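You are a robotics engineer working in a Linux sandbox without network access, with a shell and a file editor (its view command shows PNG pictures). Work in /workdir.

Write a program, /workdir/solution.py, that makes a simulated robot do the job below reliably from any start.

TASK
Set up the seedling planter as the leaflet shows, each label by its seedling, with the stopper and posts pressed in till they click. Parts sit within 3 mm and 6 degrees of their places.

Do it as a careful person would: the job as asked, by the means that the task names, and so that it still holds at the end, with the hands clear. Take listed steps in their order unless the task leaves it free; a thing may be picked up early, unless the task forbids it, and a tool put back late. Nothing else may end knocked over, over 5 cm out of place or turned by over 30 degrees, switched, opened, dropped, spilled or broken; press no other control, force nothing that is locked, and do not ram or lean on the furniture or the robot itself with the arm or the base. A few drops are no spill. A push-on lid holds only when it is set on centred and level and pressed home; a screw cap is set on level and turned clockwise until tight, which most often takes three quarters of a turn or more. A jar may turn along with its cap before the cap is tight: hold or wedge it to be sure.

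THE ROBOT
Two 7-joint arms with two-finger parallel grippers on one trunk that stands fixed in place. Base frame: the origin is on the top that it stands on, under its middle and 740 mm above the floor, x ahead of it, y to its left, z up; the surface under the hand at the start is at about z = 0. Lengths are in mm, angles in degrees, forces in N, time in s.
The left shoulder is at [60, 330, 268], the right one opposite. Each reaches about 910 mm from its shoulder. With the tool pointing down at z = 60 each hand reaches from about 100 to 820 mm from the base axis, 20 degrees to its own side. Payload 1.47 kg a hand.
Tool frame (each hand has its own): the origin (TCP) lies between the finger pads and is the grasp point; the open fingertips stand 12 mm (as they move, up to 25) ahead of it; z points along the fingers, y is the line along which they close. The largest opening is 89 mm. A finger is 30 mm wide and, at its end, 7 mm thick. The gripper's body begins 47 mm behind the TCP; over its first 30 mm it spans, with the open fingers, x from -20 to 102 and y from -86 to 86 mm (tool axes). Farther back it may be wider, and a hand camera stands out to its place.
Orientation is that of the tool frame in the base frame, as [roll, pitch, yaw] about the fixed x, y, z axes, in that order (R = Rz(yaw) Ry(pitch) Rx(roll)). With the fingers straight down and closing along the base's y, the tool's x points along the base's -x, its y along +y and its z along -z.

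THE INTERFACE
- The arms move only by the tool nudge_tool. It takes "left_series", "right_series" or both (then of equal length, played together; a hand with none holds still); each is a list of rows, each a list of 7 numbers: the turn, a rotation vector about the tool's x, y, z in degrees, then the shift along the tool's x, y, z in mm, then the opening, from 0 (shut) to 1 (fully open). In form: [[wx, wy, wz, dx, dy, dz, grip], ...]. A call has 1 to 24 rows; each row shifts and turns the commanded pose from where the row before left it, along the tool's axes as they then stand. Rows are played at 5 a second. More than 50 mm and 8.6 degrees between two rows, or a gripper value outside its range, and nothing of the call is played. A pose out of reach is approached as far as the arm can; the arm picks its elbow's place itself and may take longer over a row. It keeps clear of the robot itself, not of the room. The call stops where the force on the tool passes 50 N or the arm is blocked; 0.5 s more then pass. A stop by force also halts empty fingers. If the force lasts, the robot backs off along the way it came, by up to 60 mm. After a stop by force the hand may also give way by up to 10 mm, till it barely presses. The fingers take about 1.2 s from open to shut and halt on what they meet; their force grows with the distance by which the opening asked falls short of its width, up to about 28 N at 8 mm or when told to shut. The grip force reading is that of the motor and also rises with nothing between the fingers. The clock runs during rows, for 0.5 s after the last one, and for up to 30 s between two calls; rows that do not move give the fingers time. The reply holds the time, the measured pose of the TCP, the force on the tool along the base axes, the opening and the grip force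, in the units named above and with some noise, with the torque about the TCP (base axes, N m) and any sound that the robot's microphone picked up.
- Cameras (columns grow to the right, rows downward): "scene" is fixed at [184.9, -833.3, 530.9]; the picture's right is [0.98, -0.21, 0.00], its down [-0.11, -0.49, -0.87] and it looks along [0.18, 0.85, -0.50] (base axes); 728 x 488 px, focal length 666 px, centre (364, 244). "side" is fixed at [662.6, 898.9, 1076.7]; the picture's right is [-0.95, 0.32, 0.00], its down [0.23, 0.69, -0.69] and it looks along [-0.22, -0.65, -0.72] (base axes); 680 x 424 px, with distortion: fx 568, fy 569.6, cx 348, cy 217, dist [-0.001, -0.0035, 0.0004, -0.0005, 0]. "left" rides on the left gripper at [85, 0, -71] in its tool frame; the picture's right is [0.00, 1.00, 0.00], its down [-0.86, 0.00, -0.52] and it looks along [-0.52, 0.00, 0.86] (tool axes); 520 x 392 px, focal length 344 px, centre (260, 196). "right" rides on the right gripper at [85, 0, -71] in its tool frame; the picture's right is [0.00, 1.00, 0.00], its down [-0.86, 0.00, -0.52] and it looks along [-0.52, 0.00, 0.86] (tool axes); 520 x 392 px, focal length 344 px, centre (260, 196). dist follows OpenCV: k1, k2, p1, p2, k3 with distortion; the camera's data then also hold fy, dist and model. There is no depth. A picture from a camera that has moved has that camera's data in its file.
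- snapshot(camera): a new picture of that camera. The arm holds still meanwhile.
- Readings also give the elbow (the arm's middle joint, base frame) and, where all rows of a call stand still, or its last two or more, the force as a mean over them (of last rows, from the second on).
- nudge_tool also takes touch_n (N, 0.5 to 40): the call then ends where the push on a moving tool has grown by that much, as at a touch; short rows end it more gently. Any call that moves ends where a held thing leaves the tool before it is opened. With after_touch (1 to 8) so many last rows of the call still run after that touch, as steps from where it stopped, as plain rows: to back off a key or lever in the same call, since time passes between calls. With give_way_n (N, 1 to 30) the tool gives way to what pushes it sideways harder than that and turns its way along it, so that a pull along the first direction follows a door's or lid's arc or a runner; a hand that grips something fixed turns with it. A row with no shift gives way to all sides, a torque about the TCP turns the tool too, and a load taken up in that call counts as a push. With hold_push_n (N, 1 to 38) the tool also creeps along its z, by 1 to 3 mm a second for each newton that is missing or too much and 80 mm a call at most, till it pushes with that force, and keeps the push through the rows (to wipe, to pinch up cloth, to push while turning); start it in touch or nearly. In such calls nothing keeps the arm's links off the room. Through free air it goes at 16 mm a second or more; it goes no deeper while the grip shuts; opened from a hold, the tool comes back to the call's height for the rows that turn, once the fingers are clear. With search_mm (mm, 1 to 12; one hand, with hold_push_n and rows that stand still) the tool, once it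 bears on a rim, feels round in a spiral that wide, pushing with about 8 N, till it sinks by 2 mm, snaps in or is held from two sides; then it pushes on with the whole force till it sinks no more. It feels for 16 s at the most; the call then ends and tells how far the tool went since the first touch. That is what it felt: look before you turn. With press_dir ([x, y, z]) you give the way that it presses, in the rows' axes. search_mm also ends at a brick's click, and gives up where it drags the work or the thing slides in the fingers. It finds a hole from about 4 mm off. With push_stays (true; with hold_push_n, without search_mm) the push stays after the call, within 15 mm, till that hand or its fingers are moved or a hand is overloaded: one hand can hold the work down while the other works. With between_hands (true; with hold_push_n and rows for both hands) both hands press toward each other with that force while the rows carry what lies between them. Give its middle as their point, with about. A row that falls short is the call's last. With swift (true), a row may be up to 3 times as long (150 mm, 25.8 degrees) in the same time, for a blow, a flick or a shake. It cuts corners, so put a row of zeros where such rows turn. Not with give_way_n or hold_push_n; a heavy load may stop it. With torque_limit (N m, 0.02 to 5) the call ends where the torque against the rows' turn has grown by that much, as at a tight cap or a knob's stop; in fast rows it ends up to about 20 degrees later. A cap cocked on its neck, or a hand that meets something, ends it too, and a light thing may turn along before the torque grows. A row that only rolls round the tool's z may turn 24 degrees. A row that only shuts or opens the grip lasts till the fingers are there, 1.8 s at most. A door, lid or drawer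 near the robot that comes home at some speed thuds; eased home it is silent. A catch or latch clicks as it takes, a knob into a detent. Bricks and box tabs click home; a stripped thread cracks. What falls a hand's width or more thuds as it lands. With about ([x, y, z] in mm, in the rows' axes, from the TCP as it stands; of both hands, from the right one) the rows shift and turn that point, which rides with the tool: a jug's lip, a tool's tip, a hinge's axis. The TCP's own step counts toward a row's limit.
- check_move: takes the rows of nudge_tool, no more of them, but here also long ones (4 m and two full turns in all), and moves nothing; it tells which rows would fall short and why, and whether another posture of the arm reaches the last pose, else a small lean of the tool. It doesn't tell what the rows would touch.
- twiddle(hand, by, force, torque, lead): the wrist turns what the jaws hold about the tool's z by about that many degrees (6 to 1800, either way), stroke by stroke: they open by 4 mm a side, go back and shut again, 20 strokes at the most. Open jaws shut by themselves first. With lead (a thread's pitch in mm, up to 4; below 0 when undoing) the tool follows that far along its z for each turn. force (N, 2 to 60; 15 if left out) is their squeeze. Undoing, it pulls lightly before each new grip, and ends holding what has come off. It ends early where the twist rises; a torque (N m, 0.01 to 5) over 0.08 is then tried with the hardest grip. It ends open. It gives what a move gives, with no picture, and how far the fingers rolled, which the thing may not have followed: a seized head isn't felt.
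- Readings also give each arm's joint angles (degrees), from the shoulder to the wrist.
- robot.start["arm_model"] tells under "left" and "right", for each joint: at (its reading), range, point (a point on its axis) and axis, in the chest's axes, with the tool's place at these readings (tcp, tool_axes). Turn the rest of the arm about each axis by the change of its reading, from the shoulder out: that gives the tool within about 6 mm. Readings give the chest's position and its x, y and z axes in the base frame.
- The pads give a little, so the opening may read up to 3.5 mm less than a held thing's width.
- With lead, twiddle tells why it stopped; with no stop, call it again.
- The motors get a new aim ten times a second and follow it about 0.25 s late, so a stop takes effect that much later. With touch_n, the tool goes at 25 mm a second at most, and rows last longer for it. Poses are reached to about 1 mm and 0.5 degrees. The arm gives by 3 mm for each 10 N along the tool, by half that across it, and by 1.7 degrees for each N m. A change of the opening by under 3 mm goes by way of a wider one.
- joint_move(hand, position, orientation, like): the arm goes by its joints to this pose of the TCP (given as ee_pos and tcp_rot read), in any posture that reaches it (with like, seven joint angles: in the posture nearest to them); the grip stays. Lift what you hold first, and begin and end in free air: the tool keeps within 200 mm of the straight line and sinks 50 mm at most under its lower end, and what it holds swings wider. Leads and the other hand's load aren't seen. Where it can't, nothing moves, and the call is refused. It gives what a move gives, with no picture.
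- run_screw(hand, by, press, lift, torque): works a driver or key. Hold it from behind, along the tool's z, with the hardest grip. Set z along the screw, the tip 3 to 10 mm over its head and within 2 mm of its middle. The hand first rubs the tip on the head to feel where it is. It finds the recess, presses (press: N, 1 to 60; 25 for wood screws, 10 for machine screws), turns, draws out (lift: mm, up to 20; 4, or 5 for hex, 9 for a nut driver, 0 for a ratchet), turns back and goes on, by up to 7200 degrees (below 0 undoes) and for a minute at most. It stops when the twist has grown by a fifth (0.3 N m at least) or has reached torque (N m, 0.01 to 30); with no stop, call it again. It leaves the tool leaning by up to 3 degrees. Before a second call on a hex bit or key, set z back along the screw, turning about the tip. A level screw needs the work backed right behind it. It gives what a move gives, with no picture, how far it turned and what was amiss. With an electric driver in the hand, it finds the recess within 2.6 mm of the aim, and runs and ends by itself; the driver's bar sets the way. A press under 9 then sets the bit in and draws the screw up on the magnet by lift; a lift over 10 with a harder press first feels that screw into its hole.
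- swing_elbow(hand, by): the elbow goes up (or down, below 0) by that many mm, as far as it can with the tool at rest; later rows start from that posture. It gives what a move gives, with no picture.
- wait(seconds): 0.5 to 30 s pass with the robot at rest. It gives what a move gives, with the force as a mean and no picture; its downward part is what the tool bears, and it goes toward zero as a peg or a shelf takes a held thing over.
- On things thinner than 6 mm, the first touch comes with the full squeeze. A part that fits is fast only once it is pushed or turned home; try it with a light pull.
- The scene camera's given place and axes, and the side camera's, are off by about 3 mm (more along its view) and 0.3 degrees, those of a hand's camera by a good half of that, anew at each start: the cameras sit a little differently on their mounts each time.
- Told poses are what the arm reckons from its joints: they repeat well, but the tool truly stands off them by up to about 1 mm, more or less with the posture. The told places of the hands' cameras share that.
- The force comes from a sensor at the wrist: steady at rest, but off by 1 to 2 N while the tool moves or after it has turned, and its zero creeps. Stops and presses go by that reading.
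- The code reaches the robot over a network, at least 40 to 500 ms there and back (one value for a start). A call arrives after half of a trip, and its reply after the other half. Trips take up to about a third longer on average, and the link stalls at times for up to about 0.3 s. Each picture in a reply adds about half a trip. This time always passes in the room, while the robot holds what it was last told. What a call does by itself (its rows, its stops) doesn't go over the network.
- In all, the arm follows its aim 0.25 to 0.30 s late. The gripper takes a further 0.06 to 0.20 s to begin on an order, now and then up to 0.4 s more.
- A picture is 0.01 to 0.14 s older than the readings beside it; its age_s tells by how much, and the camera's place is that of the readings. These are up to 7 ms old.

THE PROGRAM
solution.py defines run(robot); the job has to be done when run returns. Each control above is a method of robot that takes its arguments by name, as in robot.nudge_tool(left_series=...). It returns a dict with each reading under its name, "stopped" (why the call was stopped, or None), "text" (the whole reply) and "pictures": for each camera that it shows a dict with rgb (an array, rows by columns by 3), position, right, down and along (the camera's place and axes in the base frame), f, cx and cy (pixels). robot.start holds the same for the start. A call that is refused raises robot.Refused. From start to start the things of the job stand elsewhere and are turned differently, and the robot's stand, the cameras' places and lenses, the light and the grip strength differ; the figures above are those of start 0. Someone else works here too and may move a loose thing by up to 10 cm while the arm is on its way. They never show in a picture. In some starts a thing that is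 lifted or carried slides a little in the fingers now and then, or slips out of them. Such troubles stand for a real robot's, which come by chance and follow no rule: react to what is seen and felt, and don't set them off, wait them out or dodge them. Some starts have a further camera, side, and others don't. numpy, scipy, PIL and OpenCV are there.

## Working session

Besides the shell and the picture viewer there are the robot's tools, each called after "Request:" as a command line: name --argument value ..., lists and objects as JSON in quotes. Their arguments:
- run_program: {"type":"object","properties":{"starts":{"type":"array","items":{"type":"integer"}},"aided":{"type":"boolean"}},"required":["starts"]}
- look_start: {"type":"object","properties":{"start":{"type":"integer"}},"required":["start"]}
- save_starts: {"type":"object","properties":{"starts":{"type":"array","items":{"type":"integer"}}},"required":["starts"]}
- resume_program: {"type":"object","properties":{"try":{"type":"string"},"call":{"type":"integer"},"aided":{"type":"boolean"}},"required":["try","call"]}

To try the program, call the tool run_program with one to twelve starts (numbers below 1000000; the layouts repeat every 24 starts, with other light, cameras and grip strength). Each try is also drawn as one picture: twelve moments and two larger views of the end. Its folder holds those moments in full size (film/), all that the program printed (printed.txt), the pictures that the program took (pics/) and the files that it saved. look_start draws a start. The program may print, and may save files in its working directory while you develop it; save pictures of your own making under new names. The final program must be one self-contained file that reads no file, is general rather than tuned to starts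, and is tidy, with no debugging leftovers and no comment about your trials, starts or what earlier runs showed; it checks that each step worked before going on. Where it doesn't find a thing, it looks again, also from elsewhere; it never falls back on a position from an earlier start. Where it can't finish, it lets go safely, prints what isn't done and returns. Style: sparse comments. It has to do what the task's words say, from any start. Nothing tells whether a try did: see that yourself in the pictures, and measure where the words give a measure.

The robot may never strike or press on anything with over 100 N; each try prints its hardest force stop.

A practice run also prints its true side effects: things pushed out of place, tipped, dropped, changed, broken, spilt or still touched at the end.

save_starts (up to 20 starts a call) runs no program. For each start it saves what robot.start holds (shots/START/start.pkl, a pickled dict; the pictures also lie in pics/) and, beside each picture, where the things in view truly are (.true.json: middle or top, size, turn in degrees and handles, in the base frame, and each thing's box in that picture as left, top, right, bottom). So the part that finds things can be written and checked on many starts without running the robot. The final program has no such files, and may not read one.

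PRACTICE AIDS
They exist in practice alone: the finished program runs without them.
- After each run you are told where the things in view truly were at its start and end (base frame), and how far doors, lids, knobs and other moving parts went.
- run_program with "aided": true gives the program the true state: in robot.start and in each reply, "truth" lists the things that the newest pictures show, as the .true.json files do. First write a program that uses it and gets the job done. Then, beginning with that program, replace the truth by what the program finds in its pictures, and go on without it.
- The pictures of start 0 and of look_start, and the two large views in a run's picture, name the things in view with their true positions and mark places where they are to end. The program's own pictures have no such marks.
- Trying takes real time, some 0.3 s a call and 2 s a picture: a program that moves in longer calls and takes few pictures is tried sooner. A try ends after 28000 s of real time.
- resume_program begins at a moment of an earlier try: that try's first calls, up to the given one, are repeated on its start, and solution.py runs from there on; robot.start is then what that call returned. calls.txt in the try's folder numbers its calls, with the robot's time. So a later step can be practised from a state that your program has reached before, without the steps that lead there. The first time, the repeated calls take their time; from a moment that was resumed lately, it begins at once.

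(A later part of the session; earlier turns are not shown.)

```bash
cd /workdir && cat src/30_parts.py src/40_seeing.py
```

```text
# ---------------------------------------------------------------- the kit

ALONG_PIECE = np.linspace(0.07, 0.93, 7)


def line(start, end, girth=0.0):
    """An edge as short pieces of points (x, y, z, girth); with a girth, the outline of a rod about it."""
    start, end = np.array([*start, girth]), np.array([*end, girth])
    count = int(np.ceil(np.sqrt(length(end - start) / 3)))
    return start + (end - start) * (np.arange(count)[:, None] + ALONG_PIECE)[..., None] / count


def rod(radius, low, high):
    return np.vstack([line((0, 0, low), (0, 0, high), side * radius) for side in (1, -1)])


def ring(radius, z, x=0.0, y=0.0):
    count = 8 if radius < 7 else 12 if radius < 15 else 16
    angle = (np.arange(count)[:, None] + ALONG_PIECE) * 2 * np.pi / count
    return np.stack([x + radius * np.cos(angle), y + radius * np.sin(angle), z + 0 * angle, 0 * angle], -1)


def oblong(half_x, half_y, z, x=0.0, y=0.0, corner=0.0):
    a, b = half_x - corner, half_y - corner
    return np.vstack([line((x - a, y + side * half_y, z), (x + a, y + side * half_y, z)) for side in (1, -1)]
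                     + [line((x + side * half_x, y - b, z), (x + side * half_x, y + b, z)) for side in (1, -1)])


Grip = collections.namedtuple("Grip", "tool width cost")


def grips_from_above(z, width, xs=(0,), y=0, yaws=(0,)):
    """Tool poses in a part's frame with the fingertips at z; a leaning finger gets as deep with its lower corner."""
    grips = []
    for pitch, x, yaw in itertools.product((0, -15, 15, -30, 30), xs, yaws):
        corner = -15 * np.sign(pitch)
        lean = pointing_down([corner * (1 - abs(pitch) / 50), 0, 0], 0, pitch)
        tool = upright(x, y, z, yaw) @ lean @ shift(-corner, 0, -fingertip(width))
        grips.append(Grip(tool, width, abs(pitch) / 2 + abs(x) / 3))
    return grips


def grips_from_below(z, width, yaws=(0,)):
    return [Grip(turn(x=180) @ grip.tool, width, grip.cost) for grip in grips_from_above(-z, width, yaws=yaws)]


def grips_across(zs, width, reach, pitches=(-90, 90), yaws=(0,)):
    """Tool poses whose fingertips cross the part's axis at the heights zs and reach that far beyond it."""
    return [Grip(pointing_down([0, 0, z], yaw, pitch) @ shift(z=reach - fingertip(width)), width, 6 * (pitch > 0))
            for z, pitch, yaw in itertools.product(zs, pitches, yaws)]


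def grips_by_the_ends(height, reach):
    return [Grip(shift(z=height / 2) @ turn(x=side) @ shift(x, 0, reach - fingertip(height)), height, 5 + abs(x))
            for side in (90, -90) for x in (0, -10, 10)]


class Kind:
    """A part's shape, with its origin under its middle.

    body: the solids that show its colour; turns: how it may be turned in its seat; depth: how far it goes into it;
    rests: the tilts at which it lies still. It is set with grips, passed to the other hand with handles, and got
    out of a tight spot with holds.
    """

    def __init__(self, solids, edges, body=None, turns=(0,), depth=0.0, rests=(0,), grips=(), handles=(), holds=()):
        self.solids, self.edges, self.body = solids, np.vstack(edges), body or solids
        self.turns, self.depth, self.rests = turns, depth, rests
        self.grips, self.handles, self.holds = grips, handles, [*grips, *handles, *holds]
        self.round = len(turns) > 2
        self.points = np.vstack([solid.points(20) for solid in solids])
        self.height = self.points[:, 2].max()
        self.middle = UP * self.height / 2
        self.radius = length(self.points - self.middle).max()

    def resting(self, attitude):
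        """The pose, turned like attitude, that stands on the origin."""
        pose = shift(*-apply(attitude, self.middle)) @ attitude
        return shift(z=-apply(pose, self.points)[:, 2].min()) @ pose

    def visible_edges(self, pose, view, solids):
        eye = apply(inverse(pose), place_of(view.pose))
        toward, girth = eye * [1, 1, 0] / length(eye[:2]), self.edges[..., 3:]
        near = np.minimum(abs(girth) / length(eye[:2]), 1)
        outward = abs(girth) * near * toward + girth * np.sqrt(1 - near ** 2) * np.cross(UP, toward)
        pieces = self.edges[..., :3] + outward
        probes = pieces[:, ::3]
        seen = view.sees(apply(pose, probes), solids) & (near[:, ::3, 0] < 0.7)
        for solid in self.solids:
            seen &= ~solid.hides(probes + 2 * unit(eye - probes), eye, -0.2)
        return apply(pose, pieces[seen.all(1)])


ANY_WAY, EITHER_WAY, ALL_ROUND = range(0, 360, 15), (0, 180), range(-180, 180, 30)
BEDS = {"basil": -97, "radish": -22, "squash": 53}
ENDS = (157, -157)

TROUGH = Kind(
    [*(block(142, 2, 0, 65, y=y) for y in (-53, 53)), *(block(15, 58, 0, 76, x) for x in ENDS)],
    [*(oblong(15, 58, 76, x, corner=5) for x in ENDS), *(ring(5.05, 75.4, x) for x in ENDS),
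     *(line((-140, y, z), (140, y, z)) for y, z in ((-55, 0.8), (55, 0.8), (-56, 65), (56, 65)))],
    body=[block(142, 55, 0, 65), *(block(15, 58, 0, 76, x) for x in ENDS)])
DECK = Kind(
    [block(141, 50, 0, 10), block(125, 7, 10, 22, y=-38)],
    [oblong(141, 50, 9.9, corner=5), oblong(140.5, 49.5, 0.5, corner=5), oblong(125, 7, 22, y=-38, corner=3),
     ring(8.7, 9.5, 114, 12), *(ring(22.25, 9.5, x, 12) for x in BEDS.values()),
     *(oblong(5.15, 2.1, 21.7, x, -38) for x in BEDS.values())],
    body=[block(141, 50, 0, 10)], depth=18, grips=grips_from_above(11.5, 14, (0, -25, 25), -38, EITHER_WAY),
    holds=grips_from_above(13, 14, (-80, -50, 50, 80), -38, EITHER_WAY))
STOPPER = Kind(
    [cylinder(8, 0, 9), cylinder(12.8, 9, 21), cylinder(11, 21, 23)],
    [ring(8, 1), ring(12.8, 9), ring(12.8, 21), ring(11, 23), rod(12.8, 9, 21), rod(8, 1, 9)],
    turns=ANY_WAY, depth=9, rests=(0, 180, 90), grips=grips_from_above(11, 26),
    handles=grips_from_below(6.5, 16) + grips_across([-8], 16, 9), holds=grips_by_the_ends(23, 6))
CUP = Kind(
    [cylinder(18.5, 0, 3), cylinder(21.7, 3, 40), cylinder(26.35, 40, 52)],
    [ring(26.3, 52), ring(26.35, 40.2), ring(18.4, 52), ring(21.7, 3), rod(26.35, 40, 52), rod(21.7, 3, 40)],
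    turns=ANY_WAY, depth=40, rests=(0, 180, 83), grips=grips_from_above(42, 52),
    handles=grips_from_below(25, 43) + grips_across([18], 43, 14),
    holds=grips_across([46], 52, 7, ALL_ROUND) + grips_by_the_ends(52, 5))
SEEDLING = Kind(
    [cylinder(15.8, 0, 65), cylinder(15.8, 76, 87)],
    [ring(15.7, 65), ring(14.3, 65.5), ring(15.3, 1), rod(15.75, 1, 65)],
    body=[cylinder(15.8, 0, 65)], turns=ANY_WAY, depth=48, rests=(0, 90), grips=grips_from_above(50.5, 32),
    handles=grips_across([24], 32, 12) + grips_from_below(20, 32), holds=grips_across((10, 32, 55), 32, 7, ALL_ROUND))
LABEL = Kind(
    [block(5, 2, 0, 11), block(20, 2, 11, 37)],
    [oblong(19.9, 2, 36.7), oblong(19.8, 2, 11), oblong(4.9, 1.9, 0),
     *(line((x, y, 11), (x, y, 37)) for x in (-19.8, 19.8) for y in (-2, 2)),
     *(line((x, y, 0), (x, y, 11)) for x in (-4.9, 4.9) for y in (-1.9, 1.9))],
    depth=11, rests=(90, -90), grips=grips_from_above(17, 4, yaws=EITHER_WAY),
    handles=grips_across([21], 40, 0, yaws=(90, -90)) + grips_from_below(11, 4, EITHER_WAY),
    holds=grips_across([24], 4, -6, ALL_ROUND, EITHER_WAY) + grips_across((12, 24, 36), 40, 0, ALL_ROUND, (90, -90))
    + [Grip(turn(z=yaw) @ grip.tool, 37, 5) for grip in grips_by_the_ends(37, 0) for yaw in EITHER_WAY])
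POST = Kind(
    [cylinder(4.9, 0, 12), cylinder(7.9, 12, 162), cylinder(4.9, 162, 174)],
    [rod(7.9, 12, 162), ring(7.9, 12), ring(7.9, 162), ring(3.7, 174), rod(4.9, 162, 173), ring(4.9, 1),
     rod(4.9, 1, 12)],
    turns=ANY_WAY, depth=12, rests=(90,), grips=grips_from_above(130, 16),
    handles=grips_across((95, 70), 16, 6.5) + grips_from_below(44, 16),
    holds=grips_across((25, 55, 87, 119, 149), 16, 4, ALL_ROUND))
BAR = Kind(
    [block(135, 10, 0, 2.5), block(172, 22, 2.5, 18.5)],
    [oblong(172, 22, 18.1, corner=10), *(ring(5.05, 18.5, x) for x in ENDS),
     *(oblong(125, 1.5, 18.9, y=y) for y in (-12, -4, 4, 12))],
    turns=EITHER_WAY, depth=12, grips=grips_from_above(4, 44, (0, -25, 25), yaws=EITHER_WAY),
    holds=grips_from_above(6, 44, (-75, -50, 50, 75), yaws=EITHER_WAY))
LABEL_HOLDER = Kind([block(110, 20, 0, 18)], [oblong(110, 20, z, corner=5) for z in (0, 18)], turns=EITHER_WAY)
POST_HOLDER = Kind([block(90, 30, 0, 20)], [*(oblong(90, 30, z, corner=5) for z in (0, 20)), ring(9.3, 19.6, -65)])
LEAFLET = Kind(
    [Solid([-210, 0, -4], [210, 325, 0], pose=shift(0, -96, 3) @ turn(x=54)), block(205, 88, 0, 20, y=8),
     block(205, 60, 0, 96, y=36)],
    [*(line((-210, y, z), (210, y, z)) for y, z in ((-96, 3), (95, 266))),
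     *(line((x, -96, 3), (x, 95, 266)) for x in (-210, 210))])


class Thing:
    """One part; its pose is kept against its host: the thing or the hand that carries it."""

    def __init__(self, name, kind, colour, base=None, seat=None):
        self.name, self.kind, self.colour = name, kind, colour
        self.base, self.seat = base, seat
        self.host = self.local = self.taken_from = None
        self.fallen = False

    @property
    def pose(self):
        return self.local if self.host is None else self.host.pose @ self.local

    @pose.setter
    def pose(self, pose):
        self.local = pose if self.host is None else inverse(self.host.pose) @ pose

    @property
    def goal(self):
        return self.base.pose @ self.seat

    def rest_on(self, host):
        pose, self.host = self.pose, host
        self.pose = pose

    def carries(self, other):
        return other.host is self or (isinstance(other.host, Thing) and self.carries(other.host))

    def solids(self):
        return [solid.at(self.pose) for solid in self.kind.solids]

    def is_seated(self):
        kind, off = self.kind, inverse(self.goal) @ self.pose
        aside, high = apply(off, kind.middle)[:2], (apply(off, kind.points) - kind.points)[:, 2]
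        turned = abs(wrap(yaw_of(off) - np.array(kind.turns))).min()
        return length(aside) < 3 and abs(high).max() < 3 and tilt_of(off) < 5 and turned < 8


def solids_of(things):
    return [solid for thing in things for solid in thing.solids()]
# ---------------------------------------------------------------- pictures

class Camera:
    """A hand's camera: its mount, the table's tint in its pictures, and the table's height as its arm reckons."""

    def __init__(self):
        self.mount, self.tint, self.table = CAMERA_MOUNT, np.ones(3), 0.0

    def calibrate(self, views, middle):
        self.tint = np.median([view.grey / view.grey[1] for view in views], 0)
        self.mount, self.table = fit_mount(views, middle)
        for view in views:
            view.tool[2, 3] -= self.table


class View:
    """A picture from a hand's camera, with the tool's pose at that moment."""

    def __init__(self, picture, tool, camera, gap):
        self.rgb = np.asarray(picture["rgb"], np.float32)
        self.focal, self.centre = picture["f"], np.array([picture["cx"], picture["cy"]]) - 0.5
        self.size = np.array(self.rgb.shape[1::-1])
        self.tool, self.camera = shift(*place_of(tool)), camera
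        axes = np.array([picture["right"], picture["down"], picture["along"]]).T
        self.tool[:3, :3] = Rotation.from_matrix(axes).as_matrix() @ CAMERA_MOUNT[:3, :3].T
        self.screens = [finger.at(self.tool) for finger in finger_solids(gap)]
        some = self.rgb[::4, ::4].reshape(-1, 3)
        greys = some[(some.min(1) > 0.6 * some.max(1)) & (some.max(1) > 55)]
        self.grey = 1.07 * np.percentile(greys if len(greys) else some + 1, 35, axis=0)

    @property
    def pose(self):
        return self.tool @ self.camera.mount

    def project(self, points):
        pose = self.pose
        local = (points - pose[:3, 3]) @ pose[:3, :3]
        return local[..., :2] / np.maximum(local[..., 2:], 1e-3) * self.focal + self.centre

    def rays(self, pixels):
        return np.concatenate([(pixels - self.centre) / self.focal, np.ones_like(pixels[..., :1])], -1)

    def sees(self, points, solids=(), border=4):
        pixels, eye = self.project(points), place_of(self.pose)
        seen = ((pixels > border) & (pixels < self.size - 1 - border)).all(-1)
        for solid in [*solids, *self.screens]:
            seen[seen] = ~solid.hides(points[seen], eye)
        return seen


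def sample(image, pixels, smoothness=cv2.INTER_CUBIC):
    flat = np.clip(pixels, -9, 9999).astype(np.float32).reshape(len(pixels), -1, 2)
    values = cv2.remap(image, flat, None, smoothness, borderMode=cv2.BORDER_REPLICATE)
    return values.reshape(pixels.shape[:-1] + image.shape[2:])


def table_matches(views, middle):
    """Spots of the table's grain that two views show: both views' numbers and both pixels."""
    axis, half, reach = np.arange(-380, 380, 1.2), 15, 8
    ground = plane(axis + middle[0], axis + middle[1], 0)
    grains, usable = [], []
    for view in views:
        seen = sample(view.rgb, view.project(ground)).clip(0)
        grey, smooth = np.log(seen.mean(2) + 10), cv2.blur(seen, (3, 3))
        grains.append(cv2.GaussianBlur(grey, (0, 0), 1) - cv2.GaussianBlur(grey, (0, 0), 4))
        plain = (smooth.min(2) > 0.6 * smooth.max(2)) & (smooth.max(2) > 30) & view.sees(ground)
        plain &= view.pose[2, 3] > 0.55 * length(ground - place_of(view.pose))
        usable.append(cv2.erode(plain.astype(np.uint8), np.ones((41, 41)), borderValue=0))
    matches = []
    for row, column in itertools.product(range(30, len(axis) - 30, 24), repeat=2):
        spot = ground[row, column]
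        showing = sorted((i for i, mask in enumerate(usable) if mask[row, column]),
                         key=lambda i: length(place_of(views[i].pose) - spot))
        for other in showing[1:]:
            patch, field = (grains[i][row - r:row + r + 1, column - r:column + r + 1]
                            for i, r in ((showing[0], half), (other, half + reach)))
            likeness = cv2.matchTemplate(field, patch, cv2.TM_CCOEFF_NORMED)
            _, best, _, (u, v) = cv2.minMaxLoc(likeness)
            if best < 0.8 or min(u, v) == 0 or max(u, v) == 2 * reach:
                continue
            (a, b, c), (d, _, f), (g, h, i) = likeness[v - 1:v + 2, u - 1:u + 2]
            skew = (c + g - a - i) / 4
            bend = np.array([[2 * best - d - f, skew], [skew, 2 * best - b - h]])
            if np.linalg.eigvalsh(bend)[0] > 0.08:
                step = (np.linalg.solve(bend, [(f - d) / 2, (h - b) / 2]) + [u - reach, v - reach]) * 1.2
                matches.append([showing[0], other, *views[showing[0]].project(spot), *views[other].project(spot + [*step, 0])])
    return np.array(matches).reshape(-1, 6)


def fit_mount(views, middle):
    """The camera's mount, and the table's height, with which the views agree on the table's grain."""
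    matches = table_matches(views, middle)
    numbers, rays = matches[:, :2].astype(int), views[0].rays(matches[:, 2:].reshape(-1, 2, 2))
    spread = np.r_[2, 2, 3, 0.2, 0.2, 0.2, 1, [0.25, 0.25, 0.25, 0.03, 0.03, 0.03] * len(views)]

    def misfit(scaled):
        change = scaled * spread
        poses = np.array([view.tool @ CAMERA_MOUNT @ nudged(change[:6] + own)
                          for view, own in zip(views, change[7:].reshape(-1, 6))])[numbers]
        ways = (poses[..., :3, :3] @ rays[..., None])[..., 0]
        spots = poses[..., :2, 3] + ways[..., :2] * (change[6] - poses[..., 2:3, 3]) / ways[..., 2:]
        apart = (spots[:, 0] - spots[:, 1]).ravel() / 0.15
        return np.r_[apart / (1 + (apart / softness) ** 2) ** 0.4, scaled]

    found = np.zeros(len(spread))
    for softness in (20, 2):
        found = least_squares(misfit, found, max_nfev=30).x
    return CAMERA_MOUNT @ nudged(found[:6] * spread[:6]), found[6] * spread[6]


class Fit(collections.namedtuple("Fit", "pose found shown")):
    """A fitted pose, with the number of edge pieces that were found and of those that should show."""

    @property
    def share(self):
        return self.found / max(self.shown, 1)


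def edge_profiles(view, pieces, reach):
    """How sharply the colour changes across each piece of edge, every half pixel out to reach."""
    pixels = view.project(pieces)
    across = unit(np.gradient(pixels, axis=1))[..., ::-1] * [1, -1]
    offsets = np.arange(-2 * reach - 1, 2 * reach + 2) / 2
    colours = sample(view.rgb, pixels[:, :, None] + across[:, :, None] * offsets[:, None])
    change = colours[:, :, 2:] - colours[:, :, :-2]
    change = 3 * change - 2 * change.mean(-1, keepdims=True)
    steady = np.maximum(length(change.mean(1)) - 0.5 * length(change.std(1)), 0)
    return steady / (colours.mean((1, 2, 3))[:, None] + 40), across


def fit_edges(kind, pose, views, spread, solids=(), frame=None):
    """Moves a pose until the kind's edges lie on those in the views.

    spread: how far off the pose may be, along and about the axes of frame.
    """
    frame = shift(*apply(pose, kind.middle)) if frame is None else frame
    spread, rest = np.array(spread, float), inverse(frame) @ pose
    dice, state = np.random.default_rng(0), np.zeros(6)
    for rough in (True, False, False):
        now = frame @ nudged(state * spread) @ rest
        moves = frame @ nudged((state + 0.01 * np.eye(6)) * spread) @ rest @ inverse(now)
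        reach = 45 if rough else 6
        strengths, slopes, scales = [], [], []
        for view in views:
            pieces = kind.visible_edges(now, view, solids)
            if len(pieces):
                strength, across = edge_profiles(view, pieces, reach)
                pixels = view.project(pieces)
                strengths.append(strength)
                slopes.append(np.stack([((view.project(apply(move, pieces)) - pixels) * across).sum(-1).mean(1) / 0.01
                                        for move in moves], 1))
                scales.append(view.focal / length(pieces[:, 0] - place_of(view.pose)))
        if not strengths:
            return Fit(pose, 0, 0)
        strength, slope, scale = np.vstack(strengths).astype(np.float32), np.vstack(slopes), np.concatenate(scales)
        rows, offsets = np.arange(len(slope)), np.arange(-2 * reach, 2 * reach + 1) / 2
        step = np.zeros(6)
        if rough:
            trials, width = dice.normal(size=(2500, 6)), max(np.median(length(slope)), 1.0)
            evidence = strength / (strength + 0.12)
            for scatter in (0.25, 0.12, 0.06, 0.03, 0.015):
                blurred = cv2.GaussianBlur(evidence, (0, 1), max(1.2 * scatter * width, 1.0))
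                columns = np.rint(2 * (trials @ slope.T + reach)).astype(int).clip(0, 4 * reach)
                best = trials[np.argsort(0.15 * (trials ** 2).sum(1) - blurred[rows, columns].sum(1))[:40]]
                trials = np.vstack([best, best.repeat(25, 0) + scatter * dice.normal(size=(1000, 6))])
            step = best[0]
        before, after = np.roll(strength, 1, 1), np.roll(strength, -1, 1)
        peak = (strength > before) & (strength >= after) & (strength > 0.04) & (abs(offsets) < reach)
        places = offsets + np.where(peak, (after - before) / (4 * (2 * strength - before - after) + 1e-9), 0)
        noise = np.hypot(0.25, 0.1 * scale)
        for window in (4, 3, 2.5, 2.5, 2.5):
            off = (places - (slope @ step)[:, None]) / (window * noise[:, None])
            trust = peak * strength / (strength + 0.1) / (1 + off ** 2) ** 2
            chosen = trust.argmax(1)
            weight = trust[rows, chosen] / (2 * noise) ** 2
            step = np.linalg.solve((slope.T * weight) @ slope + np.eye(6), (slope.T * weight) @ places[rows, chosen] - state)
        state = state + step
    found = (peak & (strength > 0.1) & (abs(places - (slope @ step)[:, None]) < 2.5 * noise[:, None])).any(1)
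    return Fit(frame @ nudged(state * spread) @ rest, found.sum(), len(found))
```

```bash
cd /workdir && cat src/50_finding.py src/55_fallen.py src/60_planning.py
```

```text
# ---------------------------------------------------------------- finding things

# Log of red over green, of green over blue and of brightness, against the table's: none, full, full, none.
COLOURS = {"white": [(-0.25, -0.15, 0.02, 0.1), (-0.3, -0.2, 0.02, 0.12), (0.05, 0.45, 8, 9)],
           "black": [(-0.3, -0.2, 0.06, 0.14), (-0.35, -0.22, 0.02, 0.12), (-9, -8, -0.8, 0.0)],
           "metal": [(-0.25, -0.15, 0.08, 0.16), (-0.3, -0.2, 0.08, 0.18), (-1.3, -0.8, 8, 9)],
           "wood": [(0.02, 0.07, 0.28, 0.38), (0.1, 0.18, 0.5, 0.62), (-1.6, -1.0, 8, 9)],
           "clay": [(-0.1, 0.38, 8, 9), (0.08, 0.16, 0.6, 0.9), (-9, -8, 8, 9)],
           "blue": [(-9, -8, -0.16, -0.08), (-9, -8, -0.3, -0.2), (-9, -8, 8, 9)],
           "basil": [(-9, -8, -0.12, -0.04), (0.1, 0.25, 8, 9), (-9, -8, 8, 9)],
           "radish": [(0.1, 0.2, 0.6, 0.8), (-0.45, -0.3, 0.02, 0.1), (-1.6, -1.0, 8, 9)],
           "squash": [(-0.08, 0.0, 0.3, 0.42), (0.45, 0.62, 8, 9), (-1.6, -1.0, 8, 9)]}
KINDRED_COLOURS = {"wood", "clay"}, {"white", "metal"}
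CELL = 3.0


def streaks(light):
    """Where the picture runs smooth in one direction, as a rod does and the table's grain does not."""
    dy, dx = np.gradient(light)
    xx, xy, yy = (cv2.GaussianBlur(product, (0, 0), 2.2) for product in (dx * dx, dx * dy, dy * dy))
    directed = np.hypot(xx - yy, 2 * xy)
    rough = np.sqrt(abs(xx + yy - directed))
    return (np.interp(directed / (xx + yy + 1e-9), (0.4, 0.75), (0, 1))
            * np.interp(rough / (np.percentile(rough, 60) + 1e-9), (0.6, 1.1), (1, 0)))


def colour_map(view, colour):
    light = np.log(cv2.GaussianBlur(view.rgb, (0, 0), 0.8) / (view.camera.tint * view.grey[1]) + 0.04)
    features = light[..., 0] - light[..., 1], light[..., 1] - light[..., 2], light.max(2)
    likeness = np.prod([np.interp(f, ramp, (0, 1, 1, 0)) for f, ramp in zip(features, COLOURS[colour])], 0)
    return (likeness * streaks(light.mean(2)) if colour == "metal" else likeness).astype(np.float32)


def uncovered(view, solids):
    free = np.ones(view.rgb.shape[:2], np.float32)
    for solid in [*solids, *view.screens]:
        points = solid.points(100)
        points = points[apply(inverse(view.pose), points)[:, 2] > 15]
        if len(points) > 2:
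            cv2.fillConvexPoly(free, cv2.convexHull(np.rint(view.project(points)).astype(np.int32)), 0)
    return cv2.erode(free, np.ones((5, 5)))


def template(kind, pose, levels):
    """For each level, weights on the cells inside the posed kind and, negative, on those just outside its outline."""
    rim = max(3, int(np.sqrt(kind.radius * np.ptp(levels)) / 12))
    half = int(kind.radius / CELL) + rim + 2
    axis = np.arange(-half, half + 1) * CELL
    gaps = np.array([np.min([solid.at(pose).distance(plane(axis, axis, z)) for solid in kind.body], 0) for z in levels])
    plan = np.zeros(gaps.shape[1:], np.uint8)
    for solid in kind.body:
        cv2.fillConvexPoly(plan, cv2.convexHull(np.rint(solid.at(pose).corners()[:, :2] / CELL + half).astype(np.int32)), 1)
    inside, outside = gaps < 1, (cv2.dilate(plan, None, iterations=rim) > plan) & (gaps < rim * CELL + 16)
    return inside / inside.sum() - outside / outside.sum()


def likely_poses(thing, tilt, views, area, covered):
    """Poses within an area (two corners) at which the thing's colour fills its shape and ends there; the best first."""
    kind = thing.kind
    xs, ys = (np.arange(low, high, CELL) for low, high in zip(*area))
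    rest = kind.resting(turn(x=tilt))
    levels = np.ptp(apply(rest, kind.points)[:, 2]) * np.array([0.06, 0.35, 0.65])
    sums = np.zeros((len(levels), len(ys), len(xs), 2))
    for view in views:
        free = uncovered(view, covered)
        both = np.dstack([colour_map(view, thing.colour) * free, free])
        for total, z in zip(sums, levels):
            points = plane(xs, ys, z)
            weight = np.interp(length(points - place_of(view.pose)), (500, 900), (1, 0.05))
            total += cv2.remap(both, view.project(points).clip(-9, 9999).astype(np.float32), None, cv2.INTER_LINEAR) * weight[..., None]
    layers = ((sums[..., 0] + 0.05) / (sums[..., 1] + 0.2)).astype(np.float32)
    yaws = np.linspace(0, 360, 1 if kind.round and tilt % 180 == 0 else 4 * int(np.clip(kind.radius / 9, 6, 18)), endpoint=False)
    if kind is LEAFLET:
        yaws = yaws[abs(yaws - 270) < 60]
    elif not tilt:
        yaws = yaws[yaws < 180]
    scores = np.array([sum(cv2.filter2D(layer, -1, weights) for layer, weights in zip(layers, template(kind, turn(z=yaw) @ rest, levels)))
                       for yaw in yaws])
    best = scores.max(0)
    peaks = np.argwhere((best == cv2.dilate(best, None, iterations=4 + int(kind.radius / 20))) & (best > 0.15))
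    return [(best[row, column], upright(xs[column], ys[row], 0, yaws[scores[:, row, column].argmax()]) @ rest)
            for row, column in sorted(peaks, key=lambda peak: -best[tuple(peak)])[:6]]


def look_alikes(thing, others):
    """The solids that could be taken for the thing by their colour."""
    alike = [other for other in others
             if other.kind is LEAFLET or {other.colour, thing.colour} in ({thing.colour}, *KINDRED_COLOURS)]
    return STAND + solids_of(alike) + [solid.at(other.pose) for other in alike for solid in other.kind.body]


def search_standing(thing, views, area, others):
    """The pose on the table, out of those that the colours suggest, whose edges show best, with a score for it."""
    kind, best = thing.kind, (0.0, None)
    solids = solids_of(others) + [solid.at(other.pose) for other in others for solid in other.kind.body[:1]]
    loose = 3 + kind.radius * np.sqrt(kind.height) / 150
    for tilt in kind.rests if kind in (STOPPER, CUP) else (0,):
        for fill, rough in likely_poses(thing, tilt, views, area, look_alikes(thing, others)):
            if fill + 0.95 < best[0]:
                break
            middle, near = shift(*apply(rough, kind.middle)), clearest(views, kind, rough, solids)
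            for angle in (0, 180) if tilt % 180 or len(kind.turns) == 1 else (0,):
                fit = Fit(middle @ turn(z=angle) @ inverse(middle) @ rough, 0, 0)
                for spread in (loose, loose / 3):
                    fit = fit_edges(kind, fit.pose, near, standing_spread(kind, spread), solids)
                is_free = clearance(apply(fit.pose, [kind.middle]), 0, solids) > -3
                if fit.found >= 8 and fill + fit.share > best[0] and is_free:
                    best = fill + fit.share, fit.pose
    return best


def clearest(views, kind, pose, solids):
    worth = [len(kind.visible_edges(pose, view, solids)) / length(place_of(view.pose - pose)) for view in views]
    return [views[i] for i in np.argsort(worth)[:-6:-1]]


def standing_spread(kind, sideways):
    return sideways, sideways, 0.4, 0.1, 0.1, np.degrees(sideways / kind.radius)


def colour_share(colour, points, views, solids):
    """How much of the colour the views show at the points; None if they are hidden."""
    seen = [(view, points[view.sees(points, solids)]) for view in views]
    values = [sample(colour_map(view, colour), view.project(shown)) for view, shown in seen if len(shown)]
    return np.concatenate(values).mean() if values else None


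def plate_is_in_front(pose, views, solids):
    """Whether the name plate is on the -y wall of a trough at this pose; None if neither wall shows."""
    votes = []
    for side in (-1, 1):
        facing = [view for view in views if side * apply(inverse(pose), place_of(view.pose))[1] > 55 + 0.3 * view.pose[2, 3]]
        middle, beside = (colour_share("clay", apply(pose, grid(xs, [56 * side], (27, 31, 35))), facing, solids)
                          for xs in (range(-45, 46, 5), (-110, -95, -80, 80, 95, 110)))
        if middle is not None and beside is not None:
            votes.append(side * (middle - 0.5 * beside))
    return sum(votes) > 0 if abs(sum(votes)) > 0.2 else None
# ---------------------------------------------------------------- finding a part that lies anyhow

PATCHES = 250


def skin(solids, margin):
    """Patches of the surface that lies margin outside the solids: their middles, and their normals times area."""
    def gap(points):
        return np.min([solid.distance(points) for solid in solids], 0) - margin

    corners = np.vstack([solid.corners() for solid in solids])
    low, high, count = corners.min(0) - margin - 1, corners.max(0) + margin + 1, 200000
    points = np.random.default_rng(0).uniform(low, high, (count, 3))
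    points, area = points[abs(gap(points)) < 0.5], np.prod(high - low) / count
    normals = unit(np.stack([gap(points + step) - gap(points) for step in 0.01 * np.eye(3)], 1))
    spacing = np.sqrt(area * len(points) / PATCHES)
    _, patch = np.unique(np.rint(np.c_[points / spacing, 0.8 * normals]), axis=0, return_inverse=True)
    sums = np.zeros((patch.max() + 1, 7))
    np.add.at(sums, patch.ravel(), np.c_[points, normals, np.ones(len(points))])
    return (sums[:, :3] / sums[:, 6:]).astype(np.float32), (sums[:, 3:6] * area).astype(np.float32)


class Silhouettes:
    """Rates poses of a thing by how well its colour fills their outline in the views, and ends there."""

    def __init__(self, thing, views, others):
        self.kind, self.views, self.maps = thing.kind, views, []
        corners = np.vstack([solid.corners() for solid in self.kind.body])
        self.size, self.middle = np.ptp(corners, axis=0), (corners.min(0) + corners.max(0)) / 2
        self.skins = [skin(self.kind.body, margin) for margin in (0, 3 + np.median(self.size) / 6)]
        self.area = length(self.skins[0][1]).sum()
        for view in views:
            free, scale = uncovered(view, look_alikes(thing, others)), view.focal / view.pose[2, 3]
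            colour = cv2.morphologyEx(colour_map(view, thing.colour), cv2.MORPH_CLOSE, None, iterations=round(3 * scale))
            both = cv2.GaussianBlur(np.dstack([colour * free, free]), (0, 0), 0.45 * scale * np.sqrt(self.area / PATCHES))
            ahead = apply(view.pose, view.rays(plane(*(np.arange(0.5, n, 2) for n in view.size), 0)[..., :2]))
            depth = np.min([solid.met_at(ahead, place_of(view.pose)) for solid in STAND + solids_of(others)], 0)
            depth = cv2.resize(depth.clip(0, 2000), free.shape[::-1], interpolation=cv2.INTER_NEAREST)
            self.maps.append(np.dstack([both, depth]).astype(np.float32))

    def evidence(self, poses, points):
        """For each view: the colour at the posed points, how far it counts, and whether the points are unhidden."""
        for view, image in zip(self.views, self.maps):
            moves = (inverse(view.pose) @ poses).astype(np.float32)
            x, y, z = (moves[:, :3, :3] @ points.T + moves[:, :3, 3:]).transpose(1, 0, 2)
            u, v = (float(view.focal) * a / np.maximum(z, 1) + float(c) for a, c in zip((x, y), view.centre))
            colour, free, depth = cv2.split(cv2.remap(image, u, v, cv2.INTER_LINEAR))
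            yield view, colour, free, z < depth + 3

    def fill(self, poses):
        sums = np.zeros((2, 3, len(poses)))
        for total, (points, areas) in zip(sums, self.skins):
            for view, colour, free, unhidden in self.evidence(poses, points):
                sight = unit((inverse(poses) @ view.pose)[:, :3, 3] - self.middle).astype(np.float32)
                facing = (sight @ areas.T).clip(0)
                total += [(facing * part).sum(1) for part in (colour * unhidden, free * unhidden, colour)]
        (explained, shown, _), (_, _, around) = sums
        sunk = -(poses[:, 2, :3] @ self.kind.points.T).min(1) - poses[:, 2, 3]
        return (1.7 * explained - 0.7 * around) / (shown + 0.03 * len(self.views) * self.area) - 0.05 * (sunk - 1).clip(0)

    def spots(self, area):
        """The points over an area (two corners) at which the views agree most on a patch of the colour."""
        axes = [np.arange(low, high, 7.0) for low, high in (*zip(*area), (3, 130 + self.kind.radius * 0.7))]
        floor = plane(axes[0], axes[1], 0)
        levels = np.array([shift(z=z) for z in axes[2]])
        votes = sum((2 * colour - free) * unhidden
                    for _, colour, free, unhidden in self.evidence(levels, floor.reshape(-1, 3).astype(np.float32)))
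        votes = votes.reshape(len(levels), *floor.shape[:2]).clip(0)
        votes = gaussian_filter(votes, 0.7) - gaussian_filter(votes, np.median(self.size) / 7 + 1)
        level, row, column = np.unravel_index(np.argsort(-votes.ravel())[:int(8 * self.kind.radius)], votes.shape)
        return floor[row, column] + axes[2][level, None] * UP

    def likely_poses(self, area):
        """Breeds poses from random ones; returns the best that differ from each other."""
        dice, count, centred = np.random.default_rng(0), 3000, shift(*-self.middle)
        tilts = np.where(dice.random(count) < 0.5, dice.choice([0, *self.kind.rests], count), dice.uniform(0, 180, count))
        angles = np.c_[dice.uniform(0, 360, count), tilts, dice.uniform(0, 360, count) * (dice.random(count) < 0.6)]
        turns = Rotation.from_euler("ZXZ", angles, degrees=True).as_rotvec(degrees=True)
        poses = nudged(np.c_[dice.choice(self.spots(area), count), turns])
        spread = np.r_[self.size / 6 + 2, [600 / np.delete(self.size, axis).max() + 3 for axis in range(3)]]
        for kept, scatter in zip((80, 60, 50, 40, 30, 30, 20, 20, 20, 20), np.geomspace(1, 0.15, 10)):
            poses = poses[np.argsort(-self.fill(poses @ centred))[:kept]]
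            changes = scatter * spread * dice.normal(size=(kept, 20, 6)) * (dice.random((kept, 20, 6)) < 0.5)
            changes[:, 0] = 0
            brood = poses[:, None] @ nudged(changes.reshape(-1, 6)).reshape(kept, 20, 4, 4)
            poses = brood[np.arange(kept), self.fill(brood.reshape(-1, 4, 4) @ centred).reshape(kept, 20).argmax(1)]
        chosen = []
        for pose in poses[np.argsort(-self.fill(poses @ centred))]:
            if all(length(place_of(pose - other)) > 8 or abs(pose[:3, 2] @ other[:3, 2]) < 0.95 for other in chosen):
                chosen.append(pose)
        flips = [np.eye(4), turn(x=180)] + [turn(y=180), turn(z=180)] * (self.kind is DECK)
        poses = [pose @ flip for pose in chosen[:5] for flip in flips]
        if np.ptp(self.size) < 5:
            poses += [upright(*place_of(chosen[0]), yaw) @ turn(x=tilt)
                      for tilt in self.kind.rests for yaw in range(0, 360, 20 if tilt % 180 else 360)]
        return [pose @ centred for pose in poses]


def search_fallen(thing, views, area, others, hunches, guesses=()):
    """The best of the poses that the colours suggest and of those given as hunches, with a score for it."""
    kind, solids, fits = thing.kind, solids_of(others), []
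    silhouettes = Silhouettes(thing, views, others)
    spread = np.r_[silhouettes.size / 50 + 1.5, [250 / np.delete(silhouettes.size, axis).max() for axis in range(3)]]
    for pose in [*hunches, *guesses, *silhouettes.likely_poses(area)]:
        for scale in (0.3, 0.2) if len(fits) < len(hunches) else (1, 0.4):
            fit = fit_edges(kind, pose, views, scale * spread, solids, pose @ shift(*kind.middle))
            pose = fit.pose
        fits.append(fit)
    poses, found, shown = map(np.array, zip(*fits))
    fills = silhouettes.fill(poses)
    ranks = fills + (found - 0.35 * shown) / (found.max() + 10) + 0.1 * (np.arange(len(fits)) < len(hunches))
    firm = solids_of(other for other in others if kind not in (CUP, SEEDLING) or other.kind not in (DECK, CUP))
    for i, pose in enumerate(poses):
        ranks[i] += 0.1 * clearance(apply(pose, kind.points)[:, None], 0, firm, 0.0).mean()
        if kind is SEEDLING:
            ranks[i] += 0.5 * (colour_share("basil", apply(pose, grid((-6, 0, 6), (-6, 0, 6), (80, 83))), views, solids) or 0)
    best = ranks.argmax()
    pose = poses[best]
    if kind.round and 5 < tilt_of(pose) < 175:
        pose = pose @ turn(z=np.degrees(np.arctan2(pose[2, 1], pose[2, 0])))
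    return fills[best] + found[best] / (shown[best] + 5), pose
# ---------------------------------------------------------------- choosing hands, grips and places

TABLE = block(3000, 3000, -100, 0)
CARRYING_HEIGHT, STAND_OFF = 110, 80
MEETING_PLACES = np.array([(420, 0, 230), (450, 0, 330), (400, -120, 330), (400, 120, 330), (480, 0, 430)])
Stance = collections.namedtuple("Stance", "cost hand grip tool lift joints room")


def looking_at(point, distance, yaw, pitch):
    pose = pointing_down([0, 0, 0], yaw, pitch)
    return shift(*(point - apply(pose @ CAMERA_MOUNT, [0, 0, distance]))) @ pose


def cheapest(choices):
    return min(filter(None, choices), key=lambda choice: choice[0], default=None)


def stance_at(hand, kind, pose, grip, solids, leans=(0,)):
    """The way to hold a part at a pose, and to come down on it, that leaves the most room; None if there is none."""
    arm = hand.arm
    pivots = [(lean, shift(0, -np.sign(lean) * grip.width / 2, -fingertip(grip.width))) for lean in leans]
    tools = np.array([pose @ turn(z=angle) @ grip.tool @ inverse(pivot) @ turn(x=lean) @ pivot
                      for angle in kind.turns for lean, pivot in pivots])
    balls = hand_balls(grip.width + 8)
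    lowest = (tools[:, 2, :3] @ balls[:, :3].T - balls[:, 3]).min(1) + tools[:, 2, 3]
    tools, lowest = (part[(tools[:, 2, 2] < -0.68) & (lowest > 0.2)] for part in (tools, lowest))
    if not len(tools):
        return None
    ways = UP - tools[:, 2:3, 1] * tools[:, :3, 1]
    height = max(kind.depth + 50, CARRYING_HEIGHT + kind.radius / 6 - apply(pose, kind.points)[:, 2].min())
    lifts = nudged(np.c_[height * ways / ways[:, 2:], 0 * ways])
    path = np.array([tools + (lifts @ tools - tools) * share for share in (0, 0.1, 0.25, 0.5, 0.75, 1)])
    centres, radii = balls[:, :3] @ np.swapaxes(path[..., :3, :3], -1, -2) + path[..., None, :3, 3], balls[:, 3]
    tall = [solid for solid in solids if solid.corners()[:, 2].max() > lowest.min()]
    fingers = clearance(centres[:, :, radii == 0], 0, tall).min(0)
    sight = np.linspace((lifts @ tools @ CAMERA_MOUNT)[:, :3, 3], tools[:, :3, 3] - 15 * UP, 12, axis=1)
    awkward = (20 / (abs(fingers) + 0.5) + 2 * (clearance(sight, 0, tall) < 5)
               + 60 * abs(tools[:, 2, 1]) + 20 * (1 + tools[:, 2, 2]))
    if not (fingers > 1).any():
        return None
    which, swivels = grid(np.flatnonzero(fingers > 1), (0, -35, 35, -70, 70)).astype(int).T
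    tools, lifts = tools[which], lifts[which]
    above, reached = arm.postures(lifts @ tools, swivels)
    down, arrived = arm.reach(tools, above)
    centres, radii = hand.outline(np.linspace(down, above, 4), grip.width + 10)
    bulk = clearance(centres[:, :, radii > 0], radii[radii > 0], [TABLE, *solids]).min(0)
    itself = hand.self_clearance(centres[::3], radii, hand.other.outline(hand.other.parked, FULL_GAP)).min(0)
    stretch = length((lifts @ tools)[:, :3, 3] - 250 * tools[:, :3, 2] - arm.shoulder)
    cost = (awkward[which] + 60 / (abs(bulk) + 2) + 120 / (abs(itself) + 2) + 30 / (abs(arm.slack(down)) + 1)
            + abs(swivels) / 40 + (above[:, 6] / 150) ** 2 + (stretch - 560).clip(0) / 40 + reluctance(hand, above))
    cost[~(reached & arrived & (bulk > 3) & (itself > 5) & (arm.slack(down) > 3))] = np.inf
    best = cost.argmin()
    if np.isinf(cost[best]):
        return None
    room = min(fingers[which[best]], bulk[best])
    return Stance(cost[best] + grip.cost / 2, hand, grip, tools[best], lifts[best], above[best], room)


def reluctance(hand, postures):
    """A cost for postures like those that the robot has refused."""
    places = hand.arm.pose(postures)[..., :3, 3]
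    return sum(100 * (abs(postures - joints).max(-1) < 25) + 30 * (length(places - place_of(hand.arm.pose(joints))) < 70)
               for joints in hand.refused)


def plan_carry(hands, kind, pose, goal, solids):
    """The stances for taking and for setting a part.

    Where one hand cannot do both, they belong to different hands; where the part can only be got out of a tight
    spot, there is none for setting it.
    """
    plan, leans = None, (0, -10, 10) if kind in (BAR, DECK) else (0,)
    for grip, hand in itertools.product(kind.grips, hands):
        if not plan or plan[0] > 6 + grip.cost:
            take = stance_at(hand, kind, pose, grip, solids, leans)
            leave = take and stance_at(hand, kind, goal, grip, solids)
            plan = cheapest([plan, leave and (take.cost + leave.cost, take, leave)])
    for hand in hands if not plan or plan[0] > 40 else ():
        take = cheapest(stance_at(hand, kind, pose, grip, solids) for grip in kind.handles)
        leave = take and cheapest(stance_at(hand.other, kind, goal, grip, solids) for grip in kind.grips)
        plan = cheapest([plan, leave and (take.cost + leave.cost + 20, take, leave)])
    if not plan:
        take = cheapest(stance_at(hand, kind, pose, grip, solids, (0,) if kind.round else (0, -12, 12))
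                        for grip, hand in itertools.product(kind.holds, hands))
        return take, None
    return plan[1:]


def plan_meeting(giver, thing, grips, solids):
    """Where the giver should offer what it holds, the taker's tool against that, and both arms' postures."""
    taker, kind, choices = giver.other, thing.kind, []
    takings = np.array([turn(z=angle) @ grip.tool for grip in grips for angle in kind.turns if angle % 90 == 0])
    for place, rise, spin in itertools.product(MEETING_PLACES, (90, 65, 40), range(0, 360, 45)):
        offered = shift(*place * [1, giver.side, 1]) @ turn(x=rise * giver.side) @ turn(z=spin)
        giving = offered @ inverse(thing.local)
        own = giver.posture_for(giving, solids)
        if own is None or giving[2, 2] > 0.27:
            continue
        theirs, their_radii = giver.outline(own, giver.opening + 10)
        waiting, reached = taker.arm.postures(offered @ takings @ shift(z=-STAND_OFF), np.zeros(len(takings)))
        closed, arrived = taker.arm.reach(offered @ takings, waiting)
        centres, radii = taker.outline(closed, grips[0].width + 16)
        girths = radii[:, None] + their_radii
        apart = (length(centres[:, :, None] - theirs) - girths)[:, girths > 0].min(1)
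        room = np.minimum(clearance(*taker.outline(waiting, FULL_GAP), solids + STAND), apart)
        reached &= arrived & (taker.arm.slack(closed) > 4) & ((offered @ takings)[:, 2, 2] < 0.27)
        for i in np.flatnonzero(reached & (room > 10)):
            cost = 300 / room[i] + place[2] / 50 + strain(giver, own) + strain(taker, waiting[i])
            choices.append((cost, giving, own, takings[i], waiting[i]))
    if not choices:
        raise NoWay("the hands cannot meet")
    return cheapest(choices)[1:]


def strain(hand, joints):
    bent = 60 / hand.arm.slack(joints) + max(joints[3] - 125, 0) / 2 + abs(joints[4:]).sum() / 100
    return bent + 10 * max(hand.arm.pose(joints)[2, 2], 0) + reluctance(hand, joints)


def vantages(hand, points, distance, pitch, solids):
    """Poses and postures that show the points best, each from another side."""
    screens = finger_solids(hand.opening) + [solid.at(hand.held.local) for solid in (hand.held.kind.solids if hand.held else ())]
    choices = []
    for yaw, aside in itertools.product(range(0, 360, 30), (0, -130, 130) if hand.held else (0,)):
        pose = looking_at(points.mean(0), distance, yaw, pitch) @ shift(y=aside)
        joints = hand.posture_for(pose, solids)
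        if joints is not None:
            local = apply(inverse(pose @ CAMERA_MOUNT), points)
            seen = (abs(local[:, :2]) < local[:, 2:] * [0.72, 0.54]).all(1)
            for solid in [*(screen.at(pose) for screen in screens), *STAND, *hand.arm.column]:
                seen &= ~solid.hides(points, place_of(pose @ CAMERA_MOUNT))
            choices.append((abs(joints - hand.joints).max() / 2000 - seen.mean(), yaw, pose, joints))
    while choices:
        _, yaw, pose, joints = cheapest(choices)
        yield pose, joints
        choices = [choice for choice in choices if abs(wrap(choice[1] - yaw)) > 80]
```

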